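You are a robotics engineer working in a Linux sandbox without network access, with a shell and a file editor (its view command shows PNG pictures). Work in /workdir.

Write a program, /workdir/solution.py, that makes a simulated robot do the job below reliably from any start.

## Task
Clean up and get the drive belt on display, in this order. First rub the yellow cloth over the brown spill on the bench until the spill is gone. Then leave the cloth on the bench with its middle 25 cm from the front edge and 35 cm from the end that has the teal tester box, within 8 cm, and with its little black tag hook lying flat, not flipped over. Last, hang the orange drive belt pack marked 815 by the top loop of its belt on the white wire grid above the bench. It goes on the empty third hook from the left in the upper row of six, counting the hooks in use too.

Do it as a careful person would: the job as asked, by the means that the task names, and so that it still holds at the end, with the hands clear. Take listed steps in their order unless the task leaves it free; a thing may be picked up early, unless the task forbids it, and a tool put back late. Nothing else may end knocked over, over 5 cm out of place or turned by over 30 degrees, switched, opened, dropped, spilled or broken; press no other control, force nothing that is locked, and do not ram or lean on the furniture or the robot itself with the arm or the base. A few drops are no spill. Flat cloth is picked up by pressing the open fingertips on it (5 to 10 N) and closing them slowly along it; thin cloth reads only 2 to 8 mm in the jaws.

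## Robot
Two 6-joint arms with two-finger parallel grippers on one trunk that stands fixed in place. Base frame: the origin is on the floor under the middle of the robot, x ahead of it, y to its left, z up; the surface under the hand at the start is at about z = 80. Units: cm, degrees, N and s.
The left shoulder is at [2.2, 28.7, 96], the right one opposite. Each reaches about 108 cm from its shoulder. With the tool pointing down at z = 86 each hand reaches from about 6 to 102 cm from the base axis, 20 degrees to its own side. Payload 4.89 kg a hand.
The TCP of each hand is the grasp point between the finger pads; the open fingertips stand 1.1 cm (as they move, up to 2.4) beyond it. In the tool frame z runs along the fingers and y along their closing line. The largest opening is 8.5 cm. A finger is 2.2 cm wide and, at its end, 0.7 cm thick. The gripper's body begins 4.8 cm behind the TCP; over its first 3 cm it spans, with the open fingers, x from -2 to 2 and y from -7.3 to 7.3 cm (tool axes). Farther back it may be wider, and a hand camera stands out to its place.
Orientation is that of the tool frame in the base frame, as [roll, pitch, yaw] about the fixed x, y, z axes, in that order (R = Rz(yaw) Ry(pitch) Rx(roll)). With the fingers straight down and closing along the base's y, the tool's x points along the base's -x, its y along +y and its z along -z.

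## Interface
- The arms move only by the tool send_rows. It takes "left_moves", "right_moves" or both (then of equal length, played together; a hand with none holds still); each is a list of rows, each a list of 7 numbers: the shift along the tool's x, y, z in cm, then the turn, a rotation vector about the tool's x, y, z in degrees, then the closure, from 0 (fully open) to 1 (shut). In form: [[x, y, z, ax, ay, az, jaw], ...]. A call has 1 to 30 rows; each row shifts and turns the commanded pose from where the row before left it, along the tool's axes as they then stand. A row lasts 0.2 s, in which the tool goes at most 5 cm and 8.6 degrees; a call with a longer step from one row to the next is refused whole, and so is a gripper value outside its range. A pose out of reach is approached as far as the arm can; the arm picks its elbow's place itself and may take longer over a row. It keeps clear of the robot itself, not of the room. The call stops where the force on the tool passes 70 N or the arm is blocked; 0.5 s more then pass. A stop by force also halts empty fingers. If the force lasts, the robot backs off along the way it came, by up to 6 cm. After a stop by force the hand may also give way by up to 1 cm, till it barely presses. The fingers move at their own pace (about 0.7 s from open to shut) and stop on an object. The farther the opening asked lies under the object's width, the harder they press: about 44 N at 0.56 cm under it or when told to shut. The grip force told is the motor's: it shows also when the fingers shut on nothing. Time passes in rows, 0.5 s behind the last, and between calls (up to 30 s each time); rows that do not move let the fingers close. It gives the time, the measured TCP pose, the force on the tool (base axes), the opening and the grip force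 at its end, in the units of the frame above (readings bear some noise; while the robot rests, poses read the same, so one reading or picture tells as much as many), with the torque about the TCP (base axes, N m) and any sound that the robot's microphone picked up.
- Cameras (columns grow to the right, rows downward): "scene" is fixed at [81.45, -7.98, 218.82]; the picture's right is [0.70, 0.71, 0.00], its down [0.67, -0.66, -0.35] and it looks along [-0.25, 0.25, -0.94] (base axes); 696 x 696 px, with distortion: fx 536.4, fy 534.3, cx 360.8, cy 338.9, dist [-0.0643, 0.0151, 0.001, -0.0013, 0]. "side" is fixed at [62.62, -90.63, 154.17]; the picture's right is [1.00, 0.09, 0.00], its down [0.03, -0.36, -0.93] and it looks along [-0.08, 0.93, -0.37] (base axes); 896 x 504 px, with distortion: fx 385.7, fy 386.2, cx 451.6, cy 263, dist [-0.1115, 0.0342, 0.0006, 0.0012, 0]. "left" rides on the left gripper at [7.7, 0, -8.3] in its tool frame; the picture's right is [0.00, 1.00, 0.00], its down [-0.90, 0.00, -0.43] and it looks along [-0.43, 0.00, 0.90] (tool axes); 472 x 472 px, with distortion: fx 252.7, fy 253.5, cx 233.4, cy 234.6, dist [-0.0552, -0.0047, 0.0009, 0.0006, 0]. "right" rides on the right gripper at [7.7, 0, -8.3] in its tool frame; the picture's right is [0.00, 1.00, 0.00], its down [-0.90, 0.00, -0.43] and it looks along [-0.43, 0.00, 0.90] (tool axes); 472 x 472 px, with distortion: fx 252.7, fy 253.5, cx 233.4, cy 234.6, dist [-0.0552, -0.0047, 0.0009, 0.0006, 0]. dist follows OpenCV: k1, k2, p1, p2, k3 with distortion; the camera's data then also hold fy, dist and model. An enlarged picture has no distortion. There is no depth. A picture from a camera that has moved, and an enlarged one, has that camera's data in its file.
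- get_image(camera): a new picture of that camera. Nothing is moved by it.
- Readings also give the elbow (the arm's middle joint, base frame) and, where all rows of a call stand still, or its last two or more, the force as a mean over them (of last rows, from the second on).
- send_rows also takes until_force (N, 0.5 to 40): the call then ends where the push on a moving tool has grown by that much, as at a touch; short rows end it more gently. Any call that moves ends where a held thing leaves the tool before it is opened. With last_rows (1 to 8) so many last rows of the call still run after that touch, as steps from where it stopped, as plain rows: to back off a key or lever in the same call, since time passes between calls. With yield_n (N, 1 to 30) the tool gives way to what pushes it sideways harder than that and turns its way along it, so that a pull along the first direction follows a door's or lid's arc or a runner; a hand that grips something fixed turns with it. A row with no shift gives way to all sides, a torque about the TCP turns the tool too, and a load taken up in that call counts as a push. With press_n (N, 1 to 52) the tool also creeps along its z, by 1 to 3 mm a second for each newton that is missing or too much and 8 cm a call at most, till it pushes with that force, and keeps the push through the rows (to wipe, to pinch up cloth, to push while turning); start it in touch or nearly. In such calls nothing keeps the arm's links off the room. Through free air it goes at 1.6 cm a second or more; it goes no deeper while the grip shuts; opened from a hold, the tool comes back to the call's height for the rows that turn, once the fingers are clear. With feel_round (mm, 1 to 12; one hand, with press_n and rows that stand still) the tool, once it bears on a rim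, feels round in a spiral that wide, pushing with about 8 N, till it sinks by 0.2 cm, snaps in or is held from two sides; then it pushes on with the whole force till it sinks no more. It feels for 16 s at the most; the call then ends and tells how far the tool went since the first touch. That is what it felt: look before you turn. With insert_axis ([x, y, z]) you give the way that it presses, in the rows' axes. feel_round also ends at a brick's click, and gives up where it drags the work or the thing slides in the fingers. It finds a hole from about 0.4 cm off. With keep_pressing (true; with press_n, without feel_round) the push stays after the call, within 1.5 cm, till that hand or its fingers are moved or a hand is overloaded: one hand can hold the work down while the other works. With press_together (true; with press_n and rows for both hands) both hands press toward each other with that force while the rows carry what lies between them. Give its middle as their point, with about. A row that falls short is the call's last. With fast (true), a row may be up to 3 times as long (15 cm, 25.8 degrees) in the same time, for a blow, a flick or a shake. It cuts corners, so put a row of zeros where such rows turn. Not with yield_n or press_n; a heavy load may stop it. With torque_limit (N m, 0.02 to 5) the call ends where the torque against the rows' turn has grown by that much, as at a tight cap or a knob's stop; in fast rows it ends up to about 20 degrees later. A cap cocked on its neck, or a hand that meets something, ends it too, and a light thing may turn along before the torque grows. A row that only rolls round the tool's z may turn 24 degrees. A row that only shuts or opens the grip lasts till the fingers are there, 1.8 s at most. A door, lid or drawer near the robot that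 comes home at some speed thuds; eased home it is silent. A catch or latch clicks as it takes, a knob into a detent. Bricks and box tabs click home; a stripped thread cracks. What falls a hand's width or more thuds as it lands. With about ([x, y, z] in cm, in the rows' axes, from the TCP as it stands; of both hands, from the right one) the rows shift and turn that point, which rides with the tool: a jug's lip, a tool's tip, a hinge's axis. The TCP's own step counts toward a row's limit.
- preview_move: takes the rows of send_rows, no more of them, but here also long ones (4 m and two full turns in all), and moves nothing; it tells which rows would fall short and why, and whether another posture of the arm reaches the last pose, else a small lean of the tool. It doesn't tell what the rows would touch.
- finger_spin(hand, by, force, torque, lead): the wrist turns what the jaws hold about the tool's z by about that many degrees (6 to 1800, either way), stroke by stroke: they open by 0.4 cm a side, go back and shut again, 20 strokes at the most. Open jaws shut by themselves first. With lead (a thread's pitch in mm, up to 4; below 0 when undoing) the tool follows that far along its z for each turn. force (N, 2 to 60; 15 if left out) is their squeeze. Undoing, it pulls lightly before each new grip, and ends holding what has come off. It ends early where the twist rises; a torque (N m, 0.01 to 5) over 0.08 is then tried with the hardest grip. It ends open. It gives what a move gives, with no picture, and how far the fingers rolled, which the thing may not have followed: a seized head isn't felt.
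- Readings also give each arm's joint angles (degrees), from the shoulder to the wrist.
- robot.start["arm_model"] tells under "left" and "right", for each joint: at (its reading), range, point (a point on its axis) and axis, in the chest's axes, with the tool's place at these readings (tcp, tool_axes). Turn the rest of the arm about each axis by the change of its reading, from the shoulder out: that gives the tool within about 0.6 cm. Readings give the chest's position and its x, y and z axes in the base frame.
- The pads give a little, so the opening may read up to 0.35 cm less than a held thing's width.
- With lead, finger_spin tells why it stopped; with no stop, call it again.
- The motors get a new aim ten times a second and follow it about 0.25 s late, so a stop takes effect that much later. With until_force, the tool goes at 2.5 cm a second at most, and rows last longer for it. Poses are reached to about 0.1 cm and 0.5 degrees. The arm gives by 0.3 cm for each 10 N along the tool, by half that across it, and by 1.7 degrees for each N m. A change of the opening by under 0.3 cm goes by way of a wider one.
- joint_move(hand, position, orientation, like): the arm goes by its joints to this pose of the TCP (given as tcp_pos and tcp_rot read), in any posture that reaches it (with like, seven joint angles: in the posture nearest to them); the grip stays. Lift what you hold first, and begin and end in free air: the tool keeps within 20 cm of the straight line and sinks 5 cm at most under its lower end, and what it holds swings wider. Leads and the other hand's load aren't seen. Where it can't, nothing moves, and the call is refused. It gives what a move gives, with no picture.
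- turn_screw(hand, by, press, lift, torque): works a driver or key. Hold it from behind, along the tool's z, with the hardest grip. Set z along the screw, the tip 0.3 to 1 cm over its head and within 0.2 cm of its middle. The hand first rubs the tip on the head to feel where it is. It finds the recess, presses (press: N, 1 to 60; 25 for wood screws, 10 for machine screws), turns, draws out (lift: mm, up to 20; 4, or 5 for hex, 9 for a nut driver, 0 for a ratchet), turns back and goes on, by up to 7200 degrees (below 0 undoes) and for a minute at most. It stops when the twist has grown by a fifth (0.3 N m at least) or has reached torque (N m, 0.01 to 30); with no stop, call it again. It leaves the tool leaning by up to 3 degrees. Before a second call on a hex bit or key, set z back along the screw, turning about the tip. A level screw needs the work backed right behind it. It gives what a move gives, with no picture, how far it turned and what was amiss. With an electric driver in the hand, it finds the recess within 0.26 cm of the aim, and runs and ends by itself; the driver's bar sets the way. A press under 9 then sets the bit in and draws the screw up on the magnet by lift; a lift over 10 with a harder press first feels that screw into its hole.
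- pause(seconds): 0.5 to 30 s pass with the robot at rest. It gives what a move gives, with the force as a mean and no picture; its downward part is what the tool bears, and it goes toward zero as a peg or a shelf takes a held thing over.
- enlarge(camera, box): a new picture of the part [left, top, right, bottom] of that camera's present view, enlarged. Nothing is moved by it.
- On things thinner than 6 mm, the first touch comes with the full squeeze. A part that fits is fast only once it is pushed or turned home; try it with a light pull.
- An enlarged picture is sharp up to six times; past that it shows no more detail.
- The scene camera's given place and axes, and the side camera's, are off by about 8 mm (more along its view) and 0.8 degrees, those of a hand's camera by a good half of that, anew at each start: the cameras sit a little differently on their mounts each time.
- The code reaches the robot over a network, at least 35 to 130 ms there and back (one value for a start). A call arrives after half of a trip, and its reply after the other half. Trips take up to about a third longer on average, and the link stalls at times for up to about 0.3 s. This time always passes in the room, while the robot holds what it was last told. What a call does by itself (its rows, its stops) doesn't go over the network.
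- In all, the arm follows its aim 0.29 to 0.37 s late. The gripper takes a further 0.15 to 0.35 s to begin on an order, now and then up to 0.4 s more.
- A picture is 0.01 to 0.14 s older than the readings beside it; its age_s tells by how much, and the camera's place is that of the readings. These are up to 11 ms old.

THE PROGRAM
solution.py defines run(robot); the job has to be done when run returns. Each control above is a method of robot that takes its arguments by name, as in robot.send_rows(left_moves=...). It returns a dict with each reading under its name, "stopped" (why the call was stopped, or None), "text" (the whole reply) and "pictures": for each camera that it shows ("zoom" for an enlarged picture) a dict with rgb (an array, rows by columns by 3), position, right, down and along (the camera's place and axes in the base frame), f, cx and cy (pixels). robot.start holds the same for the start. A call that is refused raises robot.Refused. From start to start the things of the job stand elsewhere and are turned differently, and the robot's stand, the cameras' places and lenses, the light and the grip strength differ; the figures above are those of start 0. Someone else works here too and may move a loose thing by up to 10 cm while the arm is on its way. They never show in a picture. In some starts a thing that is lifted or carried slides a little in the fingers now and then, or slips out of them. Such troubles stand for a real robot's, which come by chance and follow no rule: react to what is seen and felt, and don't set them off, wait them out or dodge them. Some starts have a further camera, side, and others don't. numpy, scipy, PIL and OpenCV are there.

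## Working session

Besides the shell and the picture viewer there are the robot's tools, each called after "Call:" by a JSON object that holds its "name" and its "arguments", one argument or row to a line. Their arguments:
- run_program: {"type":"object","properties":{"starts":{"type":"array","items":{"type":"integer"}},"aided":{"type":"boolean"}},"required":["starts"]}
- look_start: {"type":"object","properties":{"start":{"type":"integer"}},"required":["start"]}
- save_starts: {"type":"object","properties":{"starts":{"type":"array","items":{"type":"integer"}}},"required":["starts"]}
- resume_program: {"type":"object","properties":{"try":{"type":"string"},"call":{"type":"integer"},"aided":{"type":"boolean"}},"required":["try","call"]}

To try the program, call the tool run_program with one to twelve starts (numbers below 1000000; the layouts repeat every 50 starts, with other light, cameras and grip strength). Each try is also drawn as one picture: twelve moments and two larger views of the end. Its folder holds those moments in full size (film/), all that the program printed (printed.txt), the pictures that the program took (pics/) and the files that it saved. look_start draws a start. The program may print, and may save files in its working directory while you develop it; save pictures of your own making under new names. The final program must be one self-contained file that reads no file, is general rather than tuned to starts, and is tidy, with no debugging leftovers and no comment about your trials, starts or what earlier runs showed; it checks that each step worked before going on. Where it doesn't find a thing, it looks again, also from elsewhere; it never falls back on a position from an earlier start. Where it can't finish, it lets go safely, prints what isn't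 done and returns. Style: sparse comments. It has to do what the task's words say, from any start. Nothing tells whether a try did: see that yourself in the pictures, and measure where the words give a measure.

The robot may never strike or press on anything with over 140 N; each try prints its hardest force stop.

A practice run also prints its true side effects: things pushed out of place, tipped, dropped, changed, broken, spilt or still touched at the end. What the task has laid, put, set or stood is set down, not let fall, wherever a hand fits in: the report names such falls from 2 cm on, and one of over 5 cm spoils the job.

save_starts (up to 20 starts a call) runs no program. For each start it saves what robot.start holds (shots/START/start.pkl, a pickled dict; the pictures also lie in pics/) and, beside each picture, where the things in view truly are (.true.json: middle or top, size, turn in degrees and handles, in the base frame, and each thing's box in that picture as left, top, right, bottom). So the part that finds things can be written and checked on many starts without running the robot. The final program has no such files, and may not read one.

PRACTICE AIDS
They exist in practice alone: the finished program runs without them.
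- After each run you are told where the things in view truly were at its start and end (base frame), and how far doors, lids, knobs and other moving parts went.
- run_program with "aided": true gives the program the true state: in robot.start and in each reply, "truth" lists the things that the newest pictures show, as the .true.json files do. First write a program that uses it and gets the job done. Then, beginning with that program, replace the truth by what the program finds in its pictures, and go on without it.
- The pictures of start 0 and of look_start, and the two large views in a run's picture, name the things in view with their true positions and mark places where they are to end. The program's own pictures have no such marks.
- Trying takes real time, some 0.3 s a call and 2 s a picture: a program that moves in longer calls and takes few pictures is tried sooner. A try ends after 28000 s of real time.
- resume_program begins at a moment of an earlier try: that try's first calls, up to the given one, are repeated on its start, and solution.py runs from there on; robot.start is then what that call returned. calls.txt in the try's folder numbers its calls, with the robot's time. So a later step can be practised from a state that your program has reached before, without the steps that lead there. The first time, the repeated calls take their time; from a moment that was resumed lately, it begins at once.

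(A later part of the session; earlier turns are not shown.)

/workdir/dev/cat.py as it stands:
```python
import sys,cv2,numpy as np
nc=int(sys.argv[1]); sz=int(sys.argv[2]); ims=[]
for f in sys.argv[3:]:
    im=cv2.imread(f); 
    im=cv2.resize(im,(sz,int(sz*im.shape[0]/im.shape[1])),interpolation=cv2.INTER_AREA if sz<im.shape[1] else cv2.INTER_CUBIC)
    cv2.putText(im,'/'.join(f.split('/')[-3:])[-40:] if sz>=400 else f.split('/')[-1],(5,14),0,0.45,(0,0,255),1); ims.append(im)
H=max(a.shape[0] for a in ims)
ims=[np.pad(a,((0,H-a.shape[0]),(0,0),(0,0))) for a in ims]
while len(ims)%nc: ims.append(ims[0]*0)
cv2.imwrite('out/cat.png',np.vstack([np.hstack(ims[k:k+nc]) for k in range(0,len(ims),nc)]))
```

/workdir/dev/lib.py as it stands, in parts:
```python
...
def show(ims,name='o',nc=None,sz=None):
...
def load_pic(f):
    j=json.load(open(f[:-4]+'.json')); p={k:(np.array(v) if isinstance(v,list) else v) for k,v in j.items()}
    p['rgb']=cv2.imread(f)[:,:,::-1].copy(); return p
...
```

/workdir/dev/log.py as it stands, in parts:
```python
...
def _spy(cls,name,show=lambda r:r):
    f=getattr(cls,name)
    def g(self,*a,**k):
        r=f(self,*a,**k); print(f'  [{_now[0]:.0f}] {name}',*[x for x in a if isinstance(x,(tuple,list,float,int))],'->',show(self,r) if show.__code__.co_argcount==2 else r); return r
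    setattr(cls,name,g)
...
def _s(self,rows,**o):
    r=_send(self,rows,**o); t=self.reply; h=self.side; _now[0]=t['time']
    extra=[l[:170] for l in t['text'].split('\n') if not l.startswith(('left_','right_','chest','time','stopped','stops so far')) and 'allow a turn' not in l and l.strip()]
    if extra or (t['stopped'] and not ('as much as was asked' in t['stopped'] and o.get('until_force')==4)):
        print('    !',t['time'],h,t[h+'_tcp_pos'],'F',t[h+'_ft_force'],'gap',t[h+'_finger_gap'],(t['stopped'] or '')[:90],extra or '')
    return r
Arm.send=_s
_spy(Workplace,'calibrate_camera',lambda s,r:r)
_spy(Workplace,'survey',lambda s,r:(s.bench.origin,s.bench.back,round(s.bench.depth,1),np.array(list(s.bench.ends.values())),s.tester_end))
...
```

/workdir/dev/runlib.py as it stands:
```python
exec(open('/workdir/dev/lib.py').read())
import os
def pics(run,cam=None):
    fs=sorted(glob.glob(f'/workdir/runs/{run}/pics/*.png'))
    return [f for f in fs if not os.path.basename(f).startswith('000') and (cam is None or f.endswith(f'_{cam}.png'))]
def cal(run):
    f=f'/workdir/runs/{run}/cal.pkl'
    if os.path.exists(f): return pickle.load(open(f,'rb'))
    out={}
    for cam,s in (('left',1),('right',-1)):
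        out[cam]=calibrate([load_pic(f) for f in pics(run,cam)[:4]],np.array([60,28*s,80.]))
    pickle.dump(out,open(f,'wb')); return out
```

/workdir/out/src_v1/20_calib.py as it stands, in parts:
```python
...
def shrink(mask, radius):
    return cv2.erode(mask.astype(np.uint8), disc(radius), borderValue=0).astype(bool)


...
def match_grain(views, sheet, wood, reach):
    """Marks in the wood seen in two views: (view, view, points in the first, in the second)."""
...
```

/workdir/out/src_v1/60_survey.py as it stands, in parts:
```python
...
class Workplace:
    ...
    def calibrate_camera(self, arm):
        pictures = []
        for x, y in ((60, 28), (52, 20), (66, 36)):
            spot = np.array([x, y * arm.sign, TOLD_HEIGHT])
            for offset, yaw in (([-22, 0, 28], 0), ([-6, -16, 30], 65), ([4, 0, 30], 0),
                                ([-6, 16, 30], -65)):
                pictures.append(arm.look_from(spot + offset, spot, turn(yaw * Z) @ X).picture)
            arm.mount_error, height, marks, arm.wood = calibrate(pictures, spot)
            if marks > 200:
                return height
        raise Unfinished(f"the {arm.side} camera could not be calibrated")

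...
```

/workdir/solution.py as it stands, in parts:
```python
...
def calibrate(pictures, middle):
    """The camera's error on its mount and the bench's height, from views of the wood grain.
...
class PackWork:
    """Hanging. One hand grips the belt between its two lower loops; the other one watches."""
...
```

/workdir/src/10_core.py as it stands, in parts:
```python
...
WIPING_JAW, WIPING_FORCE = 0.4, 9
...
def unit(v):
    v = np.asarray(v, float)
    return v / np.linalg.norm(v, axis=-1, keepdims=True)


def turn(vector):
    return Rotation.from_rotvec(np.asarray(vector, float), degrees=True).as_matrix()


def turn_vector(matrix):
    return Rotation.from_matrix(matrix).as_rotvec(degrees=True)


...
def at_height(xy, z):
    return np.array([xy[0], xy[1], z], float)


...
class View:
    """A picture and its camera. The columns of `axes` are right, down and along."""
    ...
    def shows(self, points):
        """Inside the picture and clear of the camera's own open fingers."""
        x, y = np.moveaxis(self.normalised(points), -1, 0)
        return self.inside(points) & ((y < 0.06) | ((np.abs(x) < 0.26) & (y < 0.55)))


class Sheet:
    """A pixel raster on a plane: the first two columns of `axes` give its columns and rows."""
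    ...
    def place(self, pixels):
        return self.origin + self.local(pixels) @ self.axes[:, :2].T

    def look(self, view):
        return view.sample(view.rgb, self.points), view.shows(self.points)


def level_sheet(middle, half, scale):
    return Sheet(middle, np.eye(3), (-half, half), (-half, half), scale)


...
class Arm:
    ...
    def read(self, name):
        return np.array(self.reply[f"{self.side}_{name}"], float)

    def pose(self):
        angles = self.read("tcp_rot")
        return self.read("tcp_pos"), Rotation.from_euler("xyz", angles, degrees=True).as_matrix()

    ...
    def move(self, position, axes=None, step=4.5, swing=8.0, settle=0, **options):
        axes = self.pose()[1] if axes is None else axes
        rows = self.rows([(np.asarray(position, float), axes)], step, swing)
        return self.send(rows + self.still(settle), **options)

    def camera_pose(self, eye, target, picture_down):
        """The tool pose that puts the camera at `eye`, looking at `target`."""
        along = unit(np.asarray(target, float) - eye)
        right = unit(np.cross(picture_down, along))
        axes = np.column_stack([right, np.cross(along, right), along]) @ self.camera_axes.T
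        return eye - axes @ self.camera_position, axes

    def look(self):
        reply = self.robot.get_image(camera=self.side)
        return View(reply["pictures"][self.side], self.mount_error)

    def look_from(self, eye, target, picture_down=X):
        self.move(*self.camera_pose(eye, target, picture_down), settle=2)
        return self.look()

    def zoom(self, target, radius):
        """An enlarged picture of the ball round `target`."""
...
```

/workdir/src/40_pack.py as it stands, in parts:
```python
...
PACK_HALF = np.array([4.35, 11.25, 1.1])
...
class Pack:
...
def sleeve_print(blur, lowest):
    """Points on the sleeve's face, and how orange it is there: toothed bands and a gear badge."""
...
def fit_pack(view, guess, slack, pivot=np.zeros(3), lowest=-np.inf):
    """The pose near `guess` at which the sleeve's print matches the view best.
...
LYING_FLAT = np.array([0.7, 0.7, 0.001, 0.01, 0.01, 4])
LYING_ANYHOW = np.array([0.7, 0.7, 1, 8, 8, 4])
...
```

View /workdir/runs/017_start60/film.png

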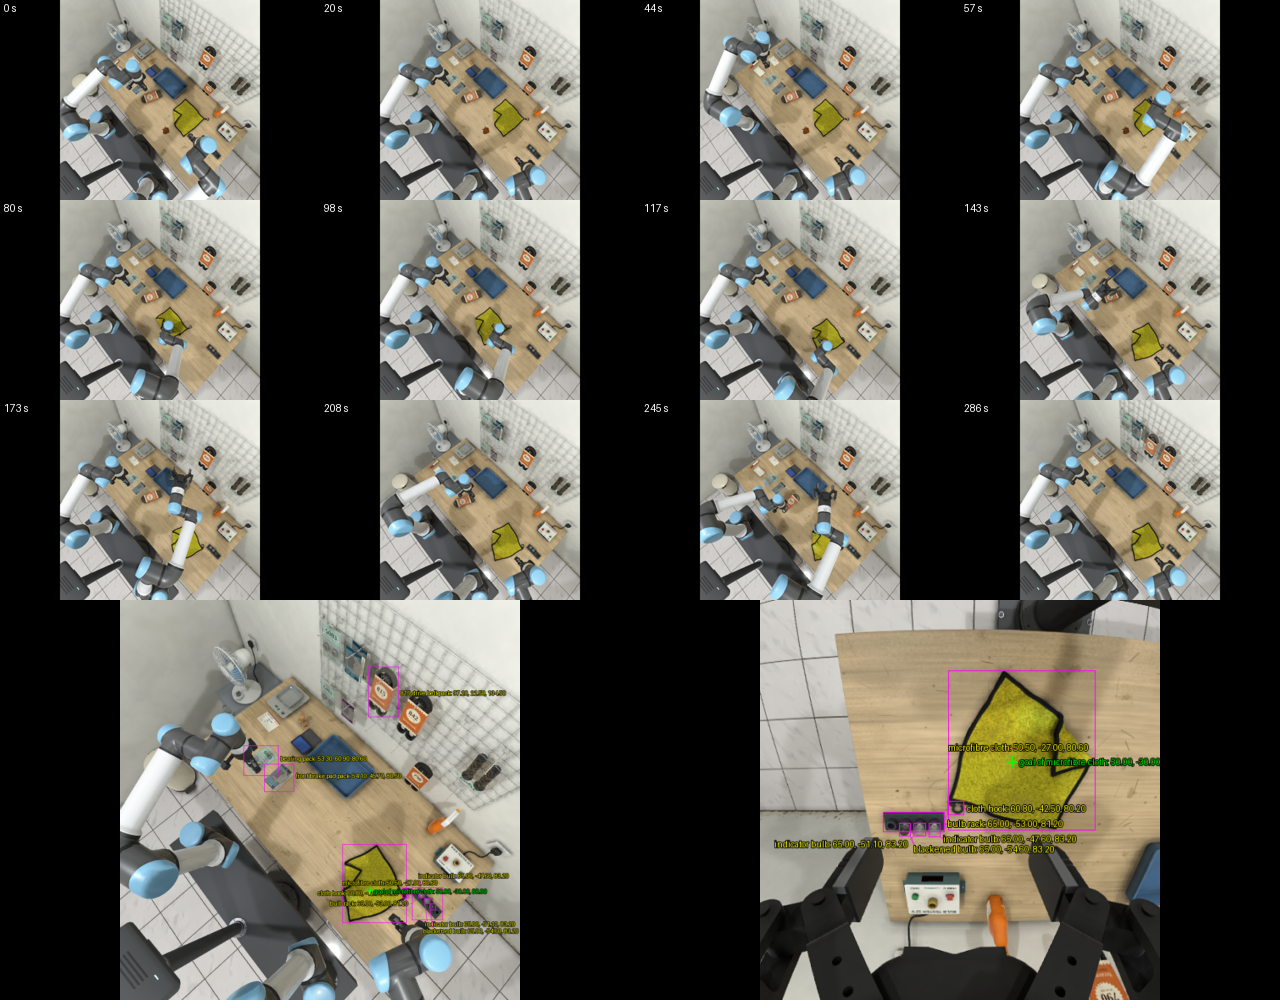

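```bash
cd /workdir; cat > dev/t_d1.py <<'E'
exec(open('/workdir/dev/runlib.py').read())
S={'017_start60':[('127_zoom',[57.5,29.1],69),('142_zoom',[48.65,30.5],68),('144_left',[48.65,30.5],68),('146_left',[48.65,30.5],68)],
   '017_start61':[('127_zoom',[56.7,19.1],-55),('142_zoom',[61.3,24.3],-55),('144_left',[61.3,24.3],-55)],
   '017_start62':[('127_zoom',[56.8,22.3],122),('129_left',[56.8,22.3],122)]}
ims=[]
for run,L in S.items():
    C=cal(run)['left']
    for n,xy,yaw in L:
        v=View(load_pic(f'runs/{run}/pics/{n}.png'),C[0])
        g=Pack(at_height(xy,79.98+1.1),turn(yaw*Z))
        a=fit_pack(v,g,LYING_FLAT); b=fit_pack(v,a,LYING_ANYHOW)
        print(run,n,round(np.linalg.norm(v.position-g.middle),1),a.middle,round(a.score,3),b.middle,turn_vector(b.axes),round(b.score,3))
        sh=Sheet(a.place([0,0,1.1]),a.axes,(-6,6),(-12,12),20)
        im=sh.look(v)[0].copy()
        P,o=sleeve_print(0.02,-99); 
        u,vv=sh.uv[...,0],sh.uv[...,1]
        bt=np.clip(1.6*np.cos(9*np.pi*u/PACK_HALF[0])+0.4,-1,1); gt=np.clip(1.6*np.cos(24*np.arctan2(vv-1.59,u)+0.76),-1,1)
        m=np.minimum(5.9-0.18*bt-np.abs(vv-0.2),np.hypot(u,vv-1.59)-3.1-0.14*gt)>0
        e=m&~shrink(m,1); im[e&(np.abs(u)<4.35)]=(0,255,0); im[np.abs(np.abs(u)-4.35)<0.025]=(0,255,255)
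        ims.append(im[::-1])
show(ims,nc=5,sz=300)
E
python3 dev/t_d1.py
```

```text
017_start60 127_zoom 31.5 [57.26 29.14 81.08] 0.984 [57.53 29.03 81.54] [-0.08  0.   69.2 ] 0.991
017_start60 142_zoom 31.5 [48.39 30.63 81.08] 0.971 [48.63 30.53 81.49] [ 0.07  0.06 68.3 ] 0.978
017_start60 144_left 21.6 [48.27 30.68 81.08] 0.958 [48.69 30.52 81.58] [-0.01 -0.11 68.24] 0.985
017_start60 146_left 22.1 [48.26 30.71 81.08] 0.955 [48.67 30.54 81.58] [-0.05 -0.05 68.29] 0.987
017_start61 127_zoom 31.7 [56.77 19.18 81.08] 0.992 [56.81 19.21 80.99] [  0.27  -0.17 -54.66] 0.993
017_start61 142_zoom 31.7 [61.31 24.36 81.08] 0.992 [61.36 24.39 80.99] [  0.28  -0.18 -55.11] 0.992
017_start61 144_left 22.1 [61.33 24.36 81.08] 0.981 [61.32 24.37 81.08] [  0.23   0.31 -55.02] 0.981
017_start62 127_zoom 31.3 [56.67 22.25 81.08] 0.981 [56.7  22.26 81.13] [  0.22   0.23 122.49] 0.983
017_start62 129_left 21.5 [56.59 22.22 81.08] 0.929 [56.57 22.18 81.1 ] [ -0.61   1.57 122.93] 0.933
```

View /workdir/out/o.png

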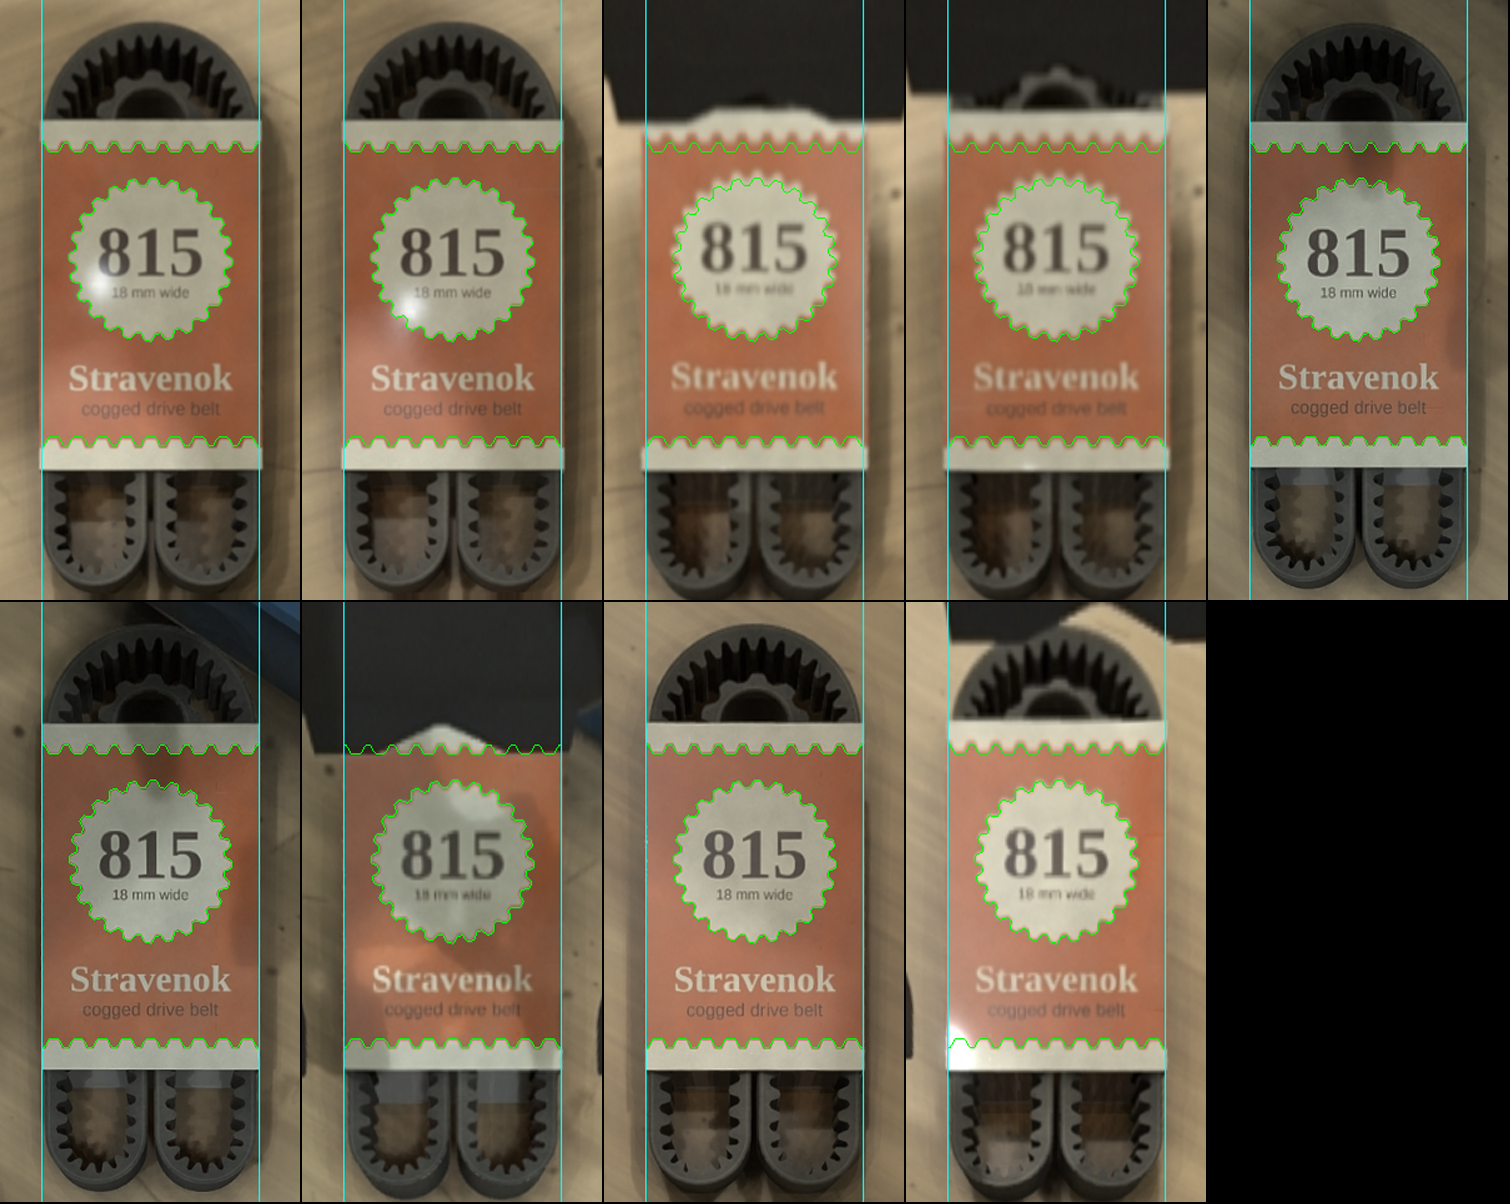

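```bash
cd /workdir; cat > dev/t_d2.py <<'E'
exec(open('/workdir/dev/runlib.py').read())
for run in ('017_start60','017_start61'):
    fs=pics(run,'left'); P=[load_pic(f) for f in fs[:4]]
    print([p.get('age_s') for p in P],[p['position'] for p in P],P[0]['f'],P[0]['fy'],P[0]['dist'])
    C=cal(run)['left']; guess=np.append(C[0],C[1]); mid=np.array([60,28,C[1]])
    views=[View(p,guess[:6]) for p in P]
    sh=level_sheet(mid,38,8)
    M=match_grain(views,sh,C[3],0.6)
    for i,j,a,b in M: print(i,j,len(a),np.median(b-a,0),np.std(b-a,0),a.mean(0),a.std(0))
    rays=[[(k,(pts-views[k].position)@views[k].axes) for k,pts in ((i,a),(j,b))] for i,j,a,b in M]
    def misses(x):
        moved=[View(p,x[:6]) for p in P]
        def ob(k,l):
            o,r=moved[k].position,l@moved[k].axes.T
            return o[:2]+r[:,:2]*(x[6]-o[2])/r[:,2:]
        return np.concatenate([ob(*a)-ob(*b) for a,b in rays])
    r=least_squares(lambda x:misses(x).ravel(),guess,loss='cauchy',f_scale=0.03)
    J=np.array([(misses(r.x+1e-3*e).ravel()-misses(r.x).ravel())/1e-3 for e in np.eye(7)]).T
    w,V=np.linalg.eigh(J.T@J/len(J)); print(r.x,np.sqrt(w).round(4).tolist(),V[:,0],V[:,1])
    if run.endswith('60'): show([sh.look(v)[0] for v in views],nc=2)
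E
python3 dev/t_d2.py
```

```text
[0.044, 0.026, 0.03, 0.034] [array([ 37.96,  27.99, 107.95]), array([ 53.87,  11.99, 109.85]), array([ 63.94,  27.94, 110.02]), array([ 54.06,  43.98, 110.15])] 252.7 253.5 [-0.06 -0.    0.    0.    0.  ]
1 0 49 [ 0.04 -0.02  0.  ] [0.01 0.06 0.  ] [48.85 22.61 80.03] [8.75 9.85 0.  ]
2 0 79 [ 0.01 -0.01  0.  ] [0.01 0.1  0.  ] [47.95 24.47 80.03] [ 8.1  15.45  0.  ]
2 1 48 [-0.03  0.01  0.  ] [0.06 0.11 0.  ] [43.34 23.22 80.03] [13.06 10.35  0.  ]
3 0 39 [ 0.02 -0.03  0.  ] [0.02 0.05 0.  ] [47.23 33.61 80.03] [ 9.28 10.65  0.  ]
3 1 101 [-0.01 -0.01  0.  ] [0.02 0.09 0.  ] [47.51 33.36 80.03] [16.21 13.32  0.  ]
3 2 81 [ 0.01 -0.02  0.  ] [0.03 0.09 0.  ] [39.2  32.12 80.03] [9.46 9.56 0.  ]
[ 0.14  0.58 -0.59  0.08  0.13 -0.17 80.03] [0.0275, 0.054, 0.1394, 0.1469, 0.4285, 1.0928, 1.2945] [ 0.    0.05 -0.99 -0.04  0.01 -0.08  0.1 ] [-0.32 -0.    0.07  0.    0.51 -0.8   0.02]
[0.047, 0.04, 0.031, 0.023] [array([ 37.93,  28.  , 108.33]), array([ 54.13,  12.04, 109.38]), array([ 63.68,  27.81, 110.11]), array([ 54.19,  44.17, 109.96])] 252.7 253.5 [-0.06 -0.    0.    0.    0.  ]
1 0 58 [0.   0.03 0.  ] [0.02 0.08 0.  ] [50.11 26.08 79.97] [10.69 10.14  0.  ]
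2 0 82 [-0.    0.05  0.  ] [0.06 0.1  0.  ] [48.24 25.44 79.97] [ 9.32 12.4   0.  ]
2 1 97 [-0.    0.02  0.  ] [0.06 0.13 0.  ] [42.5  25.5  79.97] [11.04 10.25  0.  ]
3 0 52 [-0.    0.04  0.  ] [0.02 0.1  0.  ] [49.01 31.06 79.97] [10.11  7.85  0.  ]
3 1 102 [-0. -0.  0.] [0.02 0.06 0.  ] [46.9  29.88 79.97] [15.34 12.14  0.  ]
3 2 108 [-0.   -0.02  0.  ] [0.03 0.11 0.  ] [40.76 29.64 79.97] [10.95  8.52  0.  ]
[-0.19  0.27 -0.61 -0.18 -0.39 -0.09 79.96] [0.0256, 0.0515, 0.122, 0.1437, 0.4234, 1.0538, 1.273] [-0.03  0.   -0.99 -0.07  0.04 -0.1   0.07] [ 0.33 -0.01 -0.11 -0.01 -0.52  0.78 -0.  ]
```

View /workdir/out/o.png

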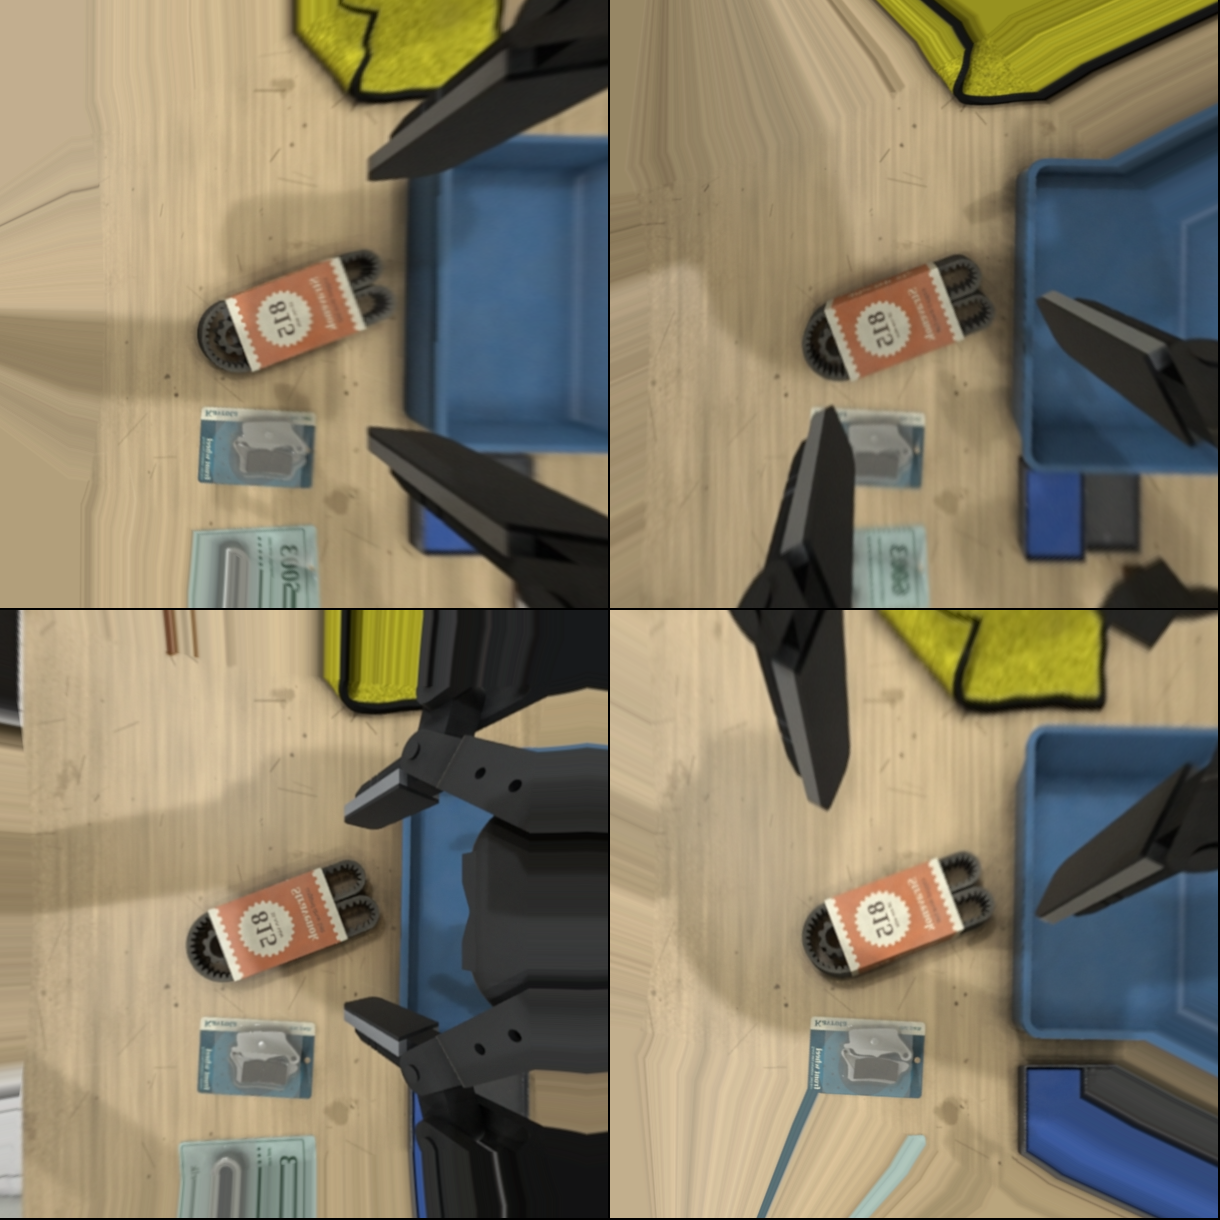

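```bash
cd /workdir; cat > dev/t_d3.py <<'E'
exec(open('/workdir/dev/runlib.py').read())
p0=load_pic(pics('017_start60','left')[0])
def pic(eye,target,down):
    a=unit(np.array(target,float)-eye); r=unit(np.cross(down,a)); return dict(p0,position=np.array(eye,float),right=r,down=np.cross(a,r),along=a)
rng=np.random.default_rng(0)
pts=np.column_stack([rng.uniform(27,76,900),rng.uniform(-10,66,900),np.full(900,80.)])
pts=pts[~((pts[:,0]>44)&(pts[:,0]<72)&(pts[:,1]>20))]
def sens(design,name=''):
    spot=np.array([60,28,80.]); P=[pic(spot+o,spot+np.array([*t,0]),turn(y*Z)@X) for o,t,y in design]
    V=[View(p) for p in P]; R=[]
    for i in range(len(V)):
        for j in range(i):
            q=pts[V[i].shows(pts)&V[j].shows(pts)][:90]
            R.append([(k,(q-V[k].position)@V[k].axes) for k in (i,j)])
    def misses(x,err=None):
        mv=[View(p,x[:6]) for p in P]
        def ob(k,l):
            o,r=mv[k].position+(0 if err is None else err[k,:3]),l@(mv[k].axes@(np.eye(3) if err is None else turn(err[k,3:]))).T
            return o[:2]+r[:,:2]*(x[6]-o[2])/r[:,2:]
        return np.concatenate([ob(*a)-ob(*b) for a,b in R]).ravel()
    x0=np.append(np.zeros(6),80)
    J=np.array([(misses(x0+1e-3*e)-misses(x0))/1e-3 for e in np.eye(7)]).T
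    E=[np.linalg.lstsq(J,misses(x0,rng.normal(size=(len(P),6))*0.02),rcond=None)[0] for _ in range(100)]
    print(name,len(J)//2,np.sqrt(np.linalg.eigvalsh(J.T@J/len(J)))[:3].round(3).tolist(),'err',np.std(E,0).round(3).tolist())
sens([([-22,0,28],[0,0],0),([-6,-16,30],[0,0],65),([4,0,30],[0,0],0),([-6,16,30],[0,0],-65)],'old')
sens([([-22,0,28],[8,0],0),([-6,-16,30],[-6,-10],65),([4,0,30],[4,0],0),([-6,16,30],[-6,10],-65),([-20,0,30],[-20,0],0)],'a')
sens([([-26,0,22],[6,0],0),([-10,-16,30],[-6,-10],65),([4,0,30],[4,0],0),([-10,16,30],[-6,10],-65),([-20,0,30],[-16,0],0)],'b')
sens([([-30,0,22],[4,0],0),([-10,-18,30],[-6,-12],65),([4,0,34],[0,0],0),([-10,18,30],[-6,12],-65),([-18,0,30],[-18,0],0),([-12,18,24],[-8,-12],-65)],'c')
sens([([-30,0,22],[4,0],0),([-10,-22,24],[-6,6],65),([4,0,34],[2,0],0),([-10,20,24],[-6,-8],-65),([-18,-14,30],[-16,-14],0),([-18,14,30],[-16,14],0)],'d')
sens([([-28,0,24],[4,0],0),([-10,-22,26],[-6,6],65),([-10,20,26],[-6,-8],-65),([-6,-14,32],[-6,-14],0),([-6,14,32],[-6,14],0)],'e')
E
python3 dev/t_d3.py
```

```text
old 540 [0.027, 0.062, 0.142] err [0.056, 0.025, 0.261, 0.027, 0.089, 0.139, 0.04]
a 685 [0.098, 0.127, 0.201] err [0.024, 0.028, 0.037, 0.043, 0.026, 0.06, 0.043]
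b 691 [0.103, 0.129, 0.18] err [0.027, 0.027, 0.046, 0.032, 0.032, 0.057, 0.036]
c 1140 [0.123, 0.151, 0.287] err [0.03, 0.028, 0.038, 0.031, 0.039, 0.042, 0.033]
d 1335 [0.155, 0.167, 0.269] err [0.025, 0.033, 0.031, 0.038, 0.033, 0.038, 0.029]
e 900 [0.142, 0.161, 0.246] err [0.028, 0.035, 0.043, 0.047, 0.039, 0.046, 0.029]
```

```bash
cd /workdir; python3 - <<'E'
s=open('src/60_survey.py').read()
old=s[s.index("            for offset, yaw in (([-22"):s.index("            arm.mount_error, height")]
new='''            for eye, target, yaw in (([-28, 0, 24], [4, 0, 0], 0), ([-10, -22, 26], [-6, 6, 0], 65),
                                     ([-6, -14, 32], [-6, -14, 0], 0), ([-6, 14, 32], [-6, 14, 0], 0),
                                     ([-10, 20, 26], [-6, -8, 0], -65)):
                view = arm.look_from(spot + eye, spot + target, turn(yaw * Z) @ X, settle=5)
                pictures.append(view.picture)
'''
open('src/60_survey.py','w').write(s.replace(old,new))
s=open('src/10_core.py').read()
s=s.replace('''picture_down=X):
        self.move(*self.camera_pose(eye, target, picture_down), settle=2)''','''picture_down=X, settle=2):
        self.move(*self.camera_pose(eye, target, picture_down), settle=settle)''')
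open('src/10_core.py','w').write(s)
s=open('dev/log.py').read()
s=s.replace("o.get('until_force')==4)","o.get('until_force')==4 and self.jaw==WIPING_JAW)")
s=s.replace("_spy(Workplace,'calibrate_camera',lambda s,r:r)","_cal=calibrate\ndef calibrate(*a):\n    r=_cal(*a); print('  cal',r[0],round(r[1],2),r[2]); return r")
s+='''
_do=PackWork.draw_out
def _d(self,pose,length):
    r=_do(self,pose,length); print('  draw_out',length,r,self.arm.pose()[0],self.arm.read('finger_gap'),self.arm.read('ft_force'))
    if not r: self.watcher.zoom(self.arm.pose()[0]+2*X,6); self.arm.look()
    return r
PackWork.draw_out=_d
'''
open('dev/log.py','w').write(s)
s=open('dev/runlib.py').read().replace('[:4]','[:5]'); open('dev/runlib.py','w').write(s)
E
cat src/*.py dev/log.py > solution.py; python3 -c "import solution"
```

```text
(no output)
```

Call:
{"name": "run_program", "arguments": {
  "starts": [63,64,65]
}}

```text
start 63: the program ran to its end; ended at 261 s after 140 calls; force stops 0; side effects: none; picture: runs/018_start63/film.png
truly, at the start (base frame, cm): microfibre cloth middle [64.0, -11.0, 80.5]; bench top top [60.0, 15.0, 80.0], turned -180.0 degrees; 815 drive belt pack middle [53.2, 21.5, 81.1], turned -125.0 degrees; third upper bench hook top [93.0, 22.5, 143.0], turned -90.0 degrees; front brake pad pack middle [91.9, 37.7, 136.3], turned -88.0 degrees; hand grip pack middle [94.0, -22.5, 133.7], turned -90.0 degrees; indicator bulb middle [60.0, -47.6, 83.2], turned -180.0 degrees; rear brake pad pack middle [91.9, 37.7, 106.3], turned -87.0 degrees
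truly, at the end (base frame, cm): microfibre cloth middle [45.4, -27.1, 80.6]; bench top top [60.0, 15.0, 80.0], turned -180.0 degrees; 815 drive belt pack middle [92.4, 22.5, 134.5], turned -90.0 degrees; third upper bench hook top [93.0, 22.5, 143.0], turned -90.0 degrees; indicator bulb middle [60.0, -47.6, 83.2], turned -180.0 degrees; front brake pad pack middle [49.5, 45.7, 80.5], turned -87.0 degrees; indicator bulb middle [60.0, -51.1, 83.2], turned -180.0 degrees; cloth hook middle [56.0, -42.8, 80.2], turned -52.0 degrees; blackened bulb middle [60.0, -54.6, 83.2], turned -180.0 degrees; bulb rack middle [60.0, -53.0, 81.2], turned 180.0 degrees; bearing pack middle [48.7, 60.9, 80.6], turned -93.0 degrees
truly, parts that move: tester power switch turns from -12 (shut) to 12 (open) degrees: -12 at the start, -12 to -12 on the way, -12 at the end; test button slides from 0 (shut) to 4 (open) mm: -0 at the start, -0 to -0 on the way, -0 at the end; degreaser spray bottle trigger turns from 0 (shut) to 20 (open) degrees: -0 at the start, -0 to -0 on the way, -0 at the end; plugs drawer slides from 0 (shut) to 330 (open) mm: 0 at the start, 0 to 0 on the way, 0 at the end; sundries drawer slides from 0 (shut) to 330 (open) mm: 0 at the start, 0 to 0 on the way, 0 at the end
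  cal [-0.01  0.69  0.2   0.27 -0.38 -0.01] 79.93 546
  cal [ 0.41 -0.08 -0.26 -0.2   1.07 -0.29] 79.94 910
  [67] survey -> (array([20.  ,  0.  , 79.93]), array([ 1.,  0., -0.]), np.float64(80.0), array([ 95., -65.]), -1)
  [70] see_cloth -> (array([ 64.61, -11.81,  80.33]), 742)
  [80] press_at -> True
  [103] see_cloth -> (array([45.82, -6.15, 80.33]), 747)
  [113] press_at -> True
    ! 117.5 right [50.89, -34.59, 83.97] F [0.4, -0.6, 0.3] gap 5.13 stopped in row 4 (right hand): the held thing left the tool; the commanded pose is now the 
  [124] see_cloth -> (array([ 50.74, -25.31,  80.33]), 686)
  [133] press_at -> True
  [141] see_cloth -> (array([ 46.01, -28.05,  80.33]), 743)
spill: 0.0 of 32 cm2 left, 0% of its place hidden
tag: fits 0.76 face up, 0.60 flipped
cloth: 2.2 cm from its place
  [193] find_hook -> [ 87.99  22.57 142.8 ]
  [204] hover -> (True, array([53.35, 21.37, 81.03]), array([   0.  ,   -0.01, -124.84]), np.float64(0.99))
  [211] grasp -> (True, array(2.06), array(19.9))
  [223] watch -> (array([-6.78,  0.28,  3.03]), 'held', array([ 0.01,  0.1 , -0.14]), array([-0.89, -0.22,  0.07]), array([ 0. ,  0.1, -1.4]))
  [225] watch -> (array([-3.2 , -0.15,  1.8 ]), 'held', array([ 0.  ,  0.12, -0.16]), array([-0.89, -0.2 ,  0.08]), array([ 0.5,  0.2, -2.2]))
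  [227] watch -> (array([-3.03,  0.08,  1.85]), 'held', array([ 0.01,  0.13, -0.12]), array([-0.82, -0.17,  0.08]), array([-0.3, -0.3, -3.1]))
  [235] watch -> (array([1.48, 0.14, 0.09]), 'held', array([-0.03,  0.15, -0.07]), array([-0.98, -0.05,  0.16]), array([-0.4,  0. , -1. ]))
  [238] watch -> (array([ 4.52, -0.12,  0.  ]), 'held', array([-0.04,  0.19, -0.06]), array([-0.98, -0.06,  0.17]), array([-0.5, -0.3, -0.6]))
    ! 239.6 left [90.99, 22.45, 126.58] F [0.4, -0.9, 0.7] gap 2.06 stopped in row 4 (left hand): the force on the tool changed by as much as was asked; the c 
  [240] thread -> True
  draw_out 3 True [ 88.    22.48 126.12] 3.32 [ 0.2  0.8 -0.2]
  [244] see_hanging -> (array([ 4.39,  0.04, -0.53]), array([ 0.02, -0.33,  0.24]), np.float64(0.996), array([-0.43,  0.09,  2.89]))
  draw_out 5 True [ 83.08  22.47 126.03] 3.32 [-0.3 -0.6  0.6]
  [247] see_hanging -> (array([ 4.39,  0.02, -0.53]), array([ 0.02, -0.35,  0.23]), np.float64(0.996), array([-0.41,  0.11,  7.81]))
pack: its eye is 4.4 cm along the hook, 0.0 aside, -0.5 above
  [260] see_cloth -> (array([ 45.99, -28.09,  80.33]), 743)
finished

start 64: the program ran to its end; ended at 277 s after 138 calls; force stops 0; side effects: none; picture: runs/018_start64/film.png
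truly, at the start (base frame, cm): microfibre cloth middle [74.0, -11.0, 80.5]; bench top top [70.0, 15.0, 80.0], turned -180.0 degrees; 815 drive belt pack middle [62.3, 22.1, 81.1], turned 61.0 degrees; third upper bench hook top [103.0, 22.5, 143.0], turned -90.0 degrees
truly, at the end (base frame, cm): microfibre cloth middle [55.3, -27.1, 80.5]; bench top top [70.0, 15.0, 80.0], turned -180.0 degrees; 815 drive belt pack middle [102.6, 22.5, 134.5], turned -90.0 degrees; third upper bench hook top [103.0, 22.5, 143.0], turned -90.0 degrees; front brake pad pack middle [61.9, 45.7, 80.5], turned -87.0 degrees; indicator bulb middle [70.0, -47.6, 83.2], turned -180.0 degrees; cloth hook middle [65.2, -43.0, 80.2], turned -52.0 degrees; indicator bulb middle [70.0, -51.1, 83.2], turned -180.0 degrees; blackened bulb middle [70.0, -54.6, 83.2], turned -180.0 degrees
truly, parts that move: plugs drawer slides from 0 (shut) to 330 (open) mm: 0 at the start, 0 to 0 on the way, 0 at the end; brakes drawer slides from 0 (shut) to 330 (open) mm: 0 at the start, 0 to 0 on the way, 0 at the end; sundries drawer slides from 0 (shut) to 330 (open) mm: 0 at the start, 0 to 0 on the way, 0 at the end; tester power switch turns from -12 (shut) to 12 (open) degrees: -12 at the start, -12 to -12 on the way, -12 at the end; test button slides from 0 (shut) to 4 (open) mm: -0 at the start, -0 to -0 on the way, -0 at the end; degreaser spray bottle trigger turns from 0 (shut) to 20 (open) degrees: -0 at the start, -0 to -0 on the way, -0 at the end
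3 -0.09  0.29 -0.52 -0.28 -0.27] 79.96 884
  cal [ 0.36  0.29  0.19 -0.03 -0.03 -0.05] 79.95 1041
  [70] survey -> (array([30.01,  0.13, 79.95]), array([ 1.,  0., -0.]), np.float64(80.2), array([ 94.83, -65.2 ]), -1)
  [73] see_cloth -> (array([ 74.72, -11.74,  80.35]), 739)
  [83] press_at -> True
  [108] see_cloth -> (array([56.18, -6.2 , 80.35]), 724)
  [118] press_at -> True
    ! 122.5 right [61.15, -34.33, 83.85] F [-0.3, -0.8, 0.6] gap 5.01 stopped in row 4 (right hand): the held thing left the tool; the commanded pose is now the 
  [129] see_cloth -> (array([ 60.97, -25.19,  80.35]), 680)
  [139] press_at -> True
  [148] see_cloth -> (array([ 55.91, -28.03,  80.35]), 736)
spill: 0.0 of 33 cm2 left, 0% of its place hidden
tag: fits 0.73 face up, 0.63 flipped
cloth: 2.1 cm from its place
    ! 197.0 right [82.47, 18.38, 136.01] F [0.2, 0.2, -0.2] gap 8.47  ['right hand out of reach, approached as far as the arm can: row 4 (row 4: joint 3 at its end (1 is at the shoulder); short by 0.3 cm and 1.0 degrees)']
  [203] find_hook -> [ 98.1   22.61 142.88]
  [214] hover -> (True, array([62.18, 22.14, 81.05]), array([ 0.  ,  0.  , 61.25]), np.float64(0.923))
  [222] grasp -> (True, array(2.1), array(19.5))
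  [238] watch -> (array([-6.74,  0.56,  2.93]), 'held', array([-0.05,  0.1 , -0.04]), array([-1.56, -0.19,  0.18]), array([ 0.2,  0.1, -1.5]))
  [240] watch -> (array([-2.93, -0.1 ,  1.94]), 'held', array([-0.07,  0.13, -0.  ]), array([-1.48, -0.1 ,  0.11]), array([ 0.6, -1. , -1.3]))
  [248] watch -> (array([ 1.33, -0.09, -0.04]), 'held', array([-0.06,  0.2 ,  0.1 ]), array([-1.55, -0.1 ,  0.17]), array([ 0.7,  0.8, -1.3]))
  [251] watch -> (array([ 4.54,  0.11, -0.  ]), 'held', array([-0.05,  0.22,  0.13]), array([-1.53, -0.09,  0.14]), array([ 0.1, -1.1, -1.3]))
    ! 253.2 left [101.07, 22.47, 126.6] F [0.4, 1.7, 0.3] gap 2.1 stopped in row 4 (left hand): the force on the tool changed by as much as was asked; the c 
  [253] thread -> True
  draw_out 3 True [ 98.06  22.49 126.13] 3.33 [-0.7 -0.1  0.7]
  [258] see_hanging -> (array([ 4.52,  0.05, -0.59]), array([ 0.07, -0.13,  0.58]), np.float64(0.996), array([-0.41,  0.01,  3.09]))
  draw_out 5 True [ 93.17  22.48 126.09] 3.33 [-0.4  0.4  0.2]
  [262] see_hanging -> (array([ 4.52,  0.04, -0.59]), array([ 0.06, -0.14,  0.58]), np.float64(0.995), array([-0.32, -0.  ,  7.98]))
pack: its eye is 4.5 cm along the hook, 0.0 aside, -0.6 above
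  [275] see_cloth -> (array([ 55.88, -28.05,  80.35]), 735)
finished

start 65: the program ran to its end; ended at 303 s after 163 calls; force stops 0; side effects: none; picture: runs/018_start65/film.png
truly, at the start (base frame, cm): microfibre cloth middle [69.0, -11.0, 80.5]; bench top top [65.0, 15.0, 80.0], turned -180.0 degrees; 815 drive belt pack middle [59.9, 25.7, 81.1], turned -11.0 degrees; third upper bench hook top [98.0, 22.5, 143.0], turned -90.0 degrees
truly, at the end (base frame, cm): microfibre cloth middle [50.5, -27.1, 80.6]; bench top top [65.0, 15.0, 80.0], turned -180.0 degrees; 815 drive belt pack middle [97.5, 22.5, 134.5], turned -90.0 degrees; third upper bench hook top [98.0, 22.5, 143.0], turned -90.0 degrees; front brake pad pack middle [55.4, 45.7, 80.5], turned -87.0 degrees; indicator bulb middle [65.0, -47.6, 83.2], turned -180.0 degrees; indicator bulb middle [65.0, -51.1, 83.2], turned -180.0 degrees; cloth hook middle [60.8, -42.8, 80.2], turned -51.0 degrees; blackened bulb middle [65.0, -54.6, 83.2], turned -180.0 degrees; bearing pack middle [54.6, 60.9, 80.6], turned -93.0 degrees; bulb rack middle [65.0, -53.0, 81.2], turned 180.0 degrees
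truly, parts that move: tester power switch turns from -12 (shut) to 12 (open) degrees: -12 at the start, -12 to -12 on the way, -12 at the end; test button slides from 0 (shut) to 4 (open) mm: -0 at the start, -0 to -0 on the way, -0 at the end; degreaser spray bottle trigger turns from 0 (shut) to 20 (open) degrees: -0 at the start, -0 to -0 on the way, -0 at the end
9  0.38] 79.95 750
  cal [ 0.12  0.58  0.14 -0.25 -0.32  0.06] 79.97 886
  [67] survey -> (array([25.19,  0.06, 79.96]), array([ 1.,  0., -0.]), np.float64(79.9), array([ 94.89, -65.11]), -1)
  [71] see_cloth -> (array([ 69.69, -11.79,  80.36]), 751)
  [80] press_at -> True
  [104] see_cloth -> (array([50.94, -6.27, 80.36]), 751)
  [114] press_at -> True
  [123] see_cloth -> (array([ 56.01, -25.24,  80.36]), 692)
  [133] press_at -> True
  [141] see_cloth -> (array([ 51.18, -27.98,  80.36]), 749)
spill: 0.0 of 32 cm2 left, 0% of its place hidden
tag: fits 0.73 face up, 0.62 flipped
cloth: 2.2 cm from its place
  [194] find_hook -> [ 93.03  22.48 142.85]
  [206] hover -> (False, array([59.89, 25.8 , 81.06]), array([  0.  ,  -0.  , -10.55]), np.float64(0.993))
  [219] seek -> (array([50.29, 25.47, 81.06]), array([  0.  ,  -0.  , -11.54]), np.float64(0.981))
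  [226] hover -> (False, array([50.26, 25.58, 81.06]), array([  0.  ,  -0.  , -11.54]), np.float64(0.993))
  [239] seek -> (array([50.32, 25.46, 81.06]), array([ -0.  ,   0.  , -11.66]), np.float64(0.979))
  [245] hover -> (True, array([50.27, 25.58, 81.06]), array([  0.  ,  -0.  , -11.55]), np.float64(0.993))
  [253] grasp -> (True, array(2.07), array(40.1))
  [266] watch -> (array([-6.41,  0.26,  2.88]), 'held', array([-0.01,  0.06, -0.05]), array([-1.87, -0.16, -0.18]), array([ 0.2,  0.4, -0.7]))
  [268] watch -> (array([-3.13, -0.  ,  1.81]), 'held', array([-0.06,  0.03, -0.03]), array([-1.89, -0.16, -0.2 ]), array([-0.4, -0.1, -2.1]))
  [276] watch -> (array([1.01, 0.03, 0.1 ]), 'held', array([-0.04,  0.06,  0.06]), array([-0.31, -0.08, -0.08]), array([ 0.6,  0.2, -1.2]))
  [279] watch -> (array([4.36, 0.05, 0.04]), 'held', array([-0.04,  0.06,  0.07]), array([-0.32,  0.03, -0.11]), array([ 0.1,  0.6, -1.2]))
    ! 281.2 left [95.9, 22.45, 126.66] F [-0.9, -0.1, 0.3] gap 2.07 stopped in row 4 (left hand): the force on the tool changed by as much as was asked; the c 
  [281] thread -> True
  draw_out 3 True [ 92.88  22.41 126.27] 3.28 [-0.4 -0.2  0.1]
  [285] see_hanging -> (array([ 4.46, -0.07, -0.52]), array([ 0.09, -0.19, -0.57]), np.float64(0.996), array([-0.39,  0.16,  3.14]))
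  draw_out 5 True [ 88.02  22.38 126.3 ] 3.28 [0.  0.1 0. ]
  [289] see_hanging -> (array([ 4.46, -0.07, -0.52]), array([ 0.07, -0.17, -0.56]), np.float64(0.996), array([-0.34,  0.18,  8.  ]))
pack: its eye is 4.5 cm along the hook, -0.1 aside, -0.5 above
  [301] see_cloth -> (array([ 51.16, -28.  ,  80.36]), 748)
finished
```

```bash
cd /workdir; for r in 018_start64 018_start65; do ls runs/$r/pics | grep png | awk -F_ '$1>128' | tr '\n' ' '; echo; done
```

```text
133_zoom.png 135_left.png 146_zoom.png 148_zoom.png 151_zoom.png 154_zoom.png 158_zoom.png 160_zoom.png 167_right.png 
132_zoom.png 134_left.png 142_left.png 146_zoom.png 149_left.png 156_left.png 161_zoom.png 163_left.png 173_zoom.png 176_zoom.png 179_zoom.png 181_zoom.png 186_zoom.png 188_zoom.png 195_right.png 
```

```bash
cd /workdir; python3 dev/cat.py 4 380 runs/018_start64/pics/{133_zoom,135_left}.png runs/018_start65/pics/{132_zoom,134_left,146_zoom,149_left,161_zoom,163_left}.png
```

```text
(no output)
```

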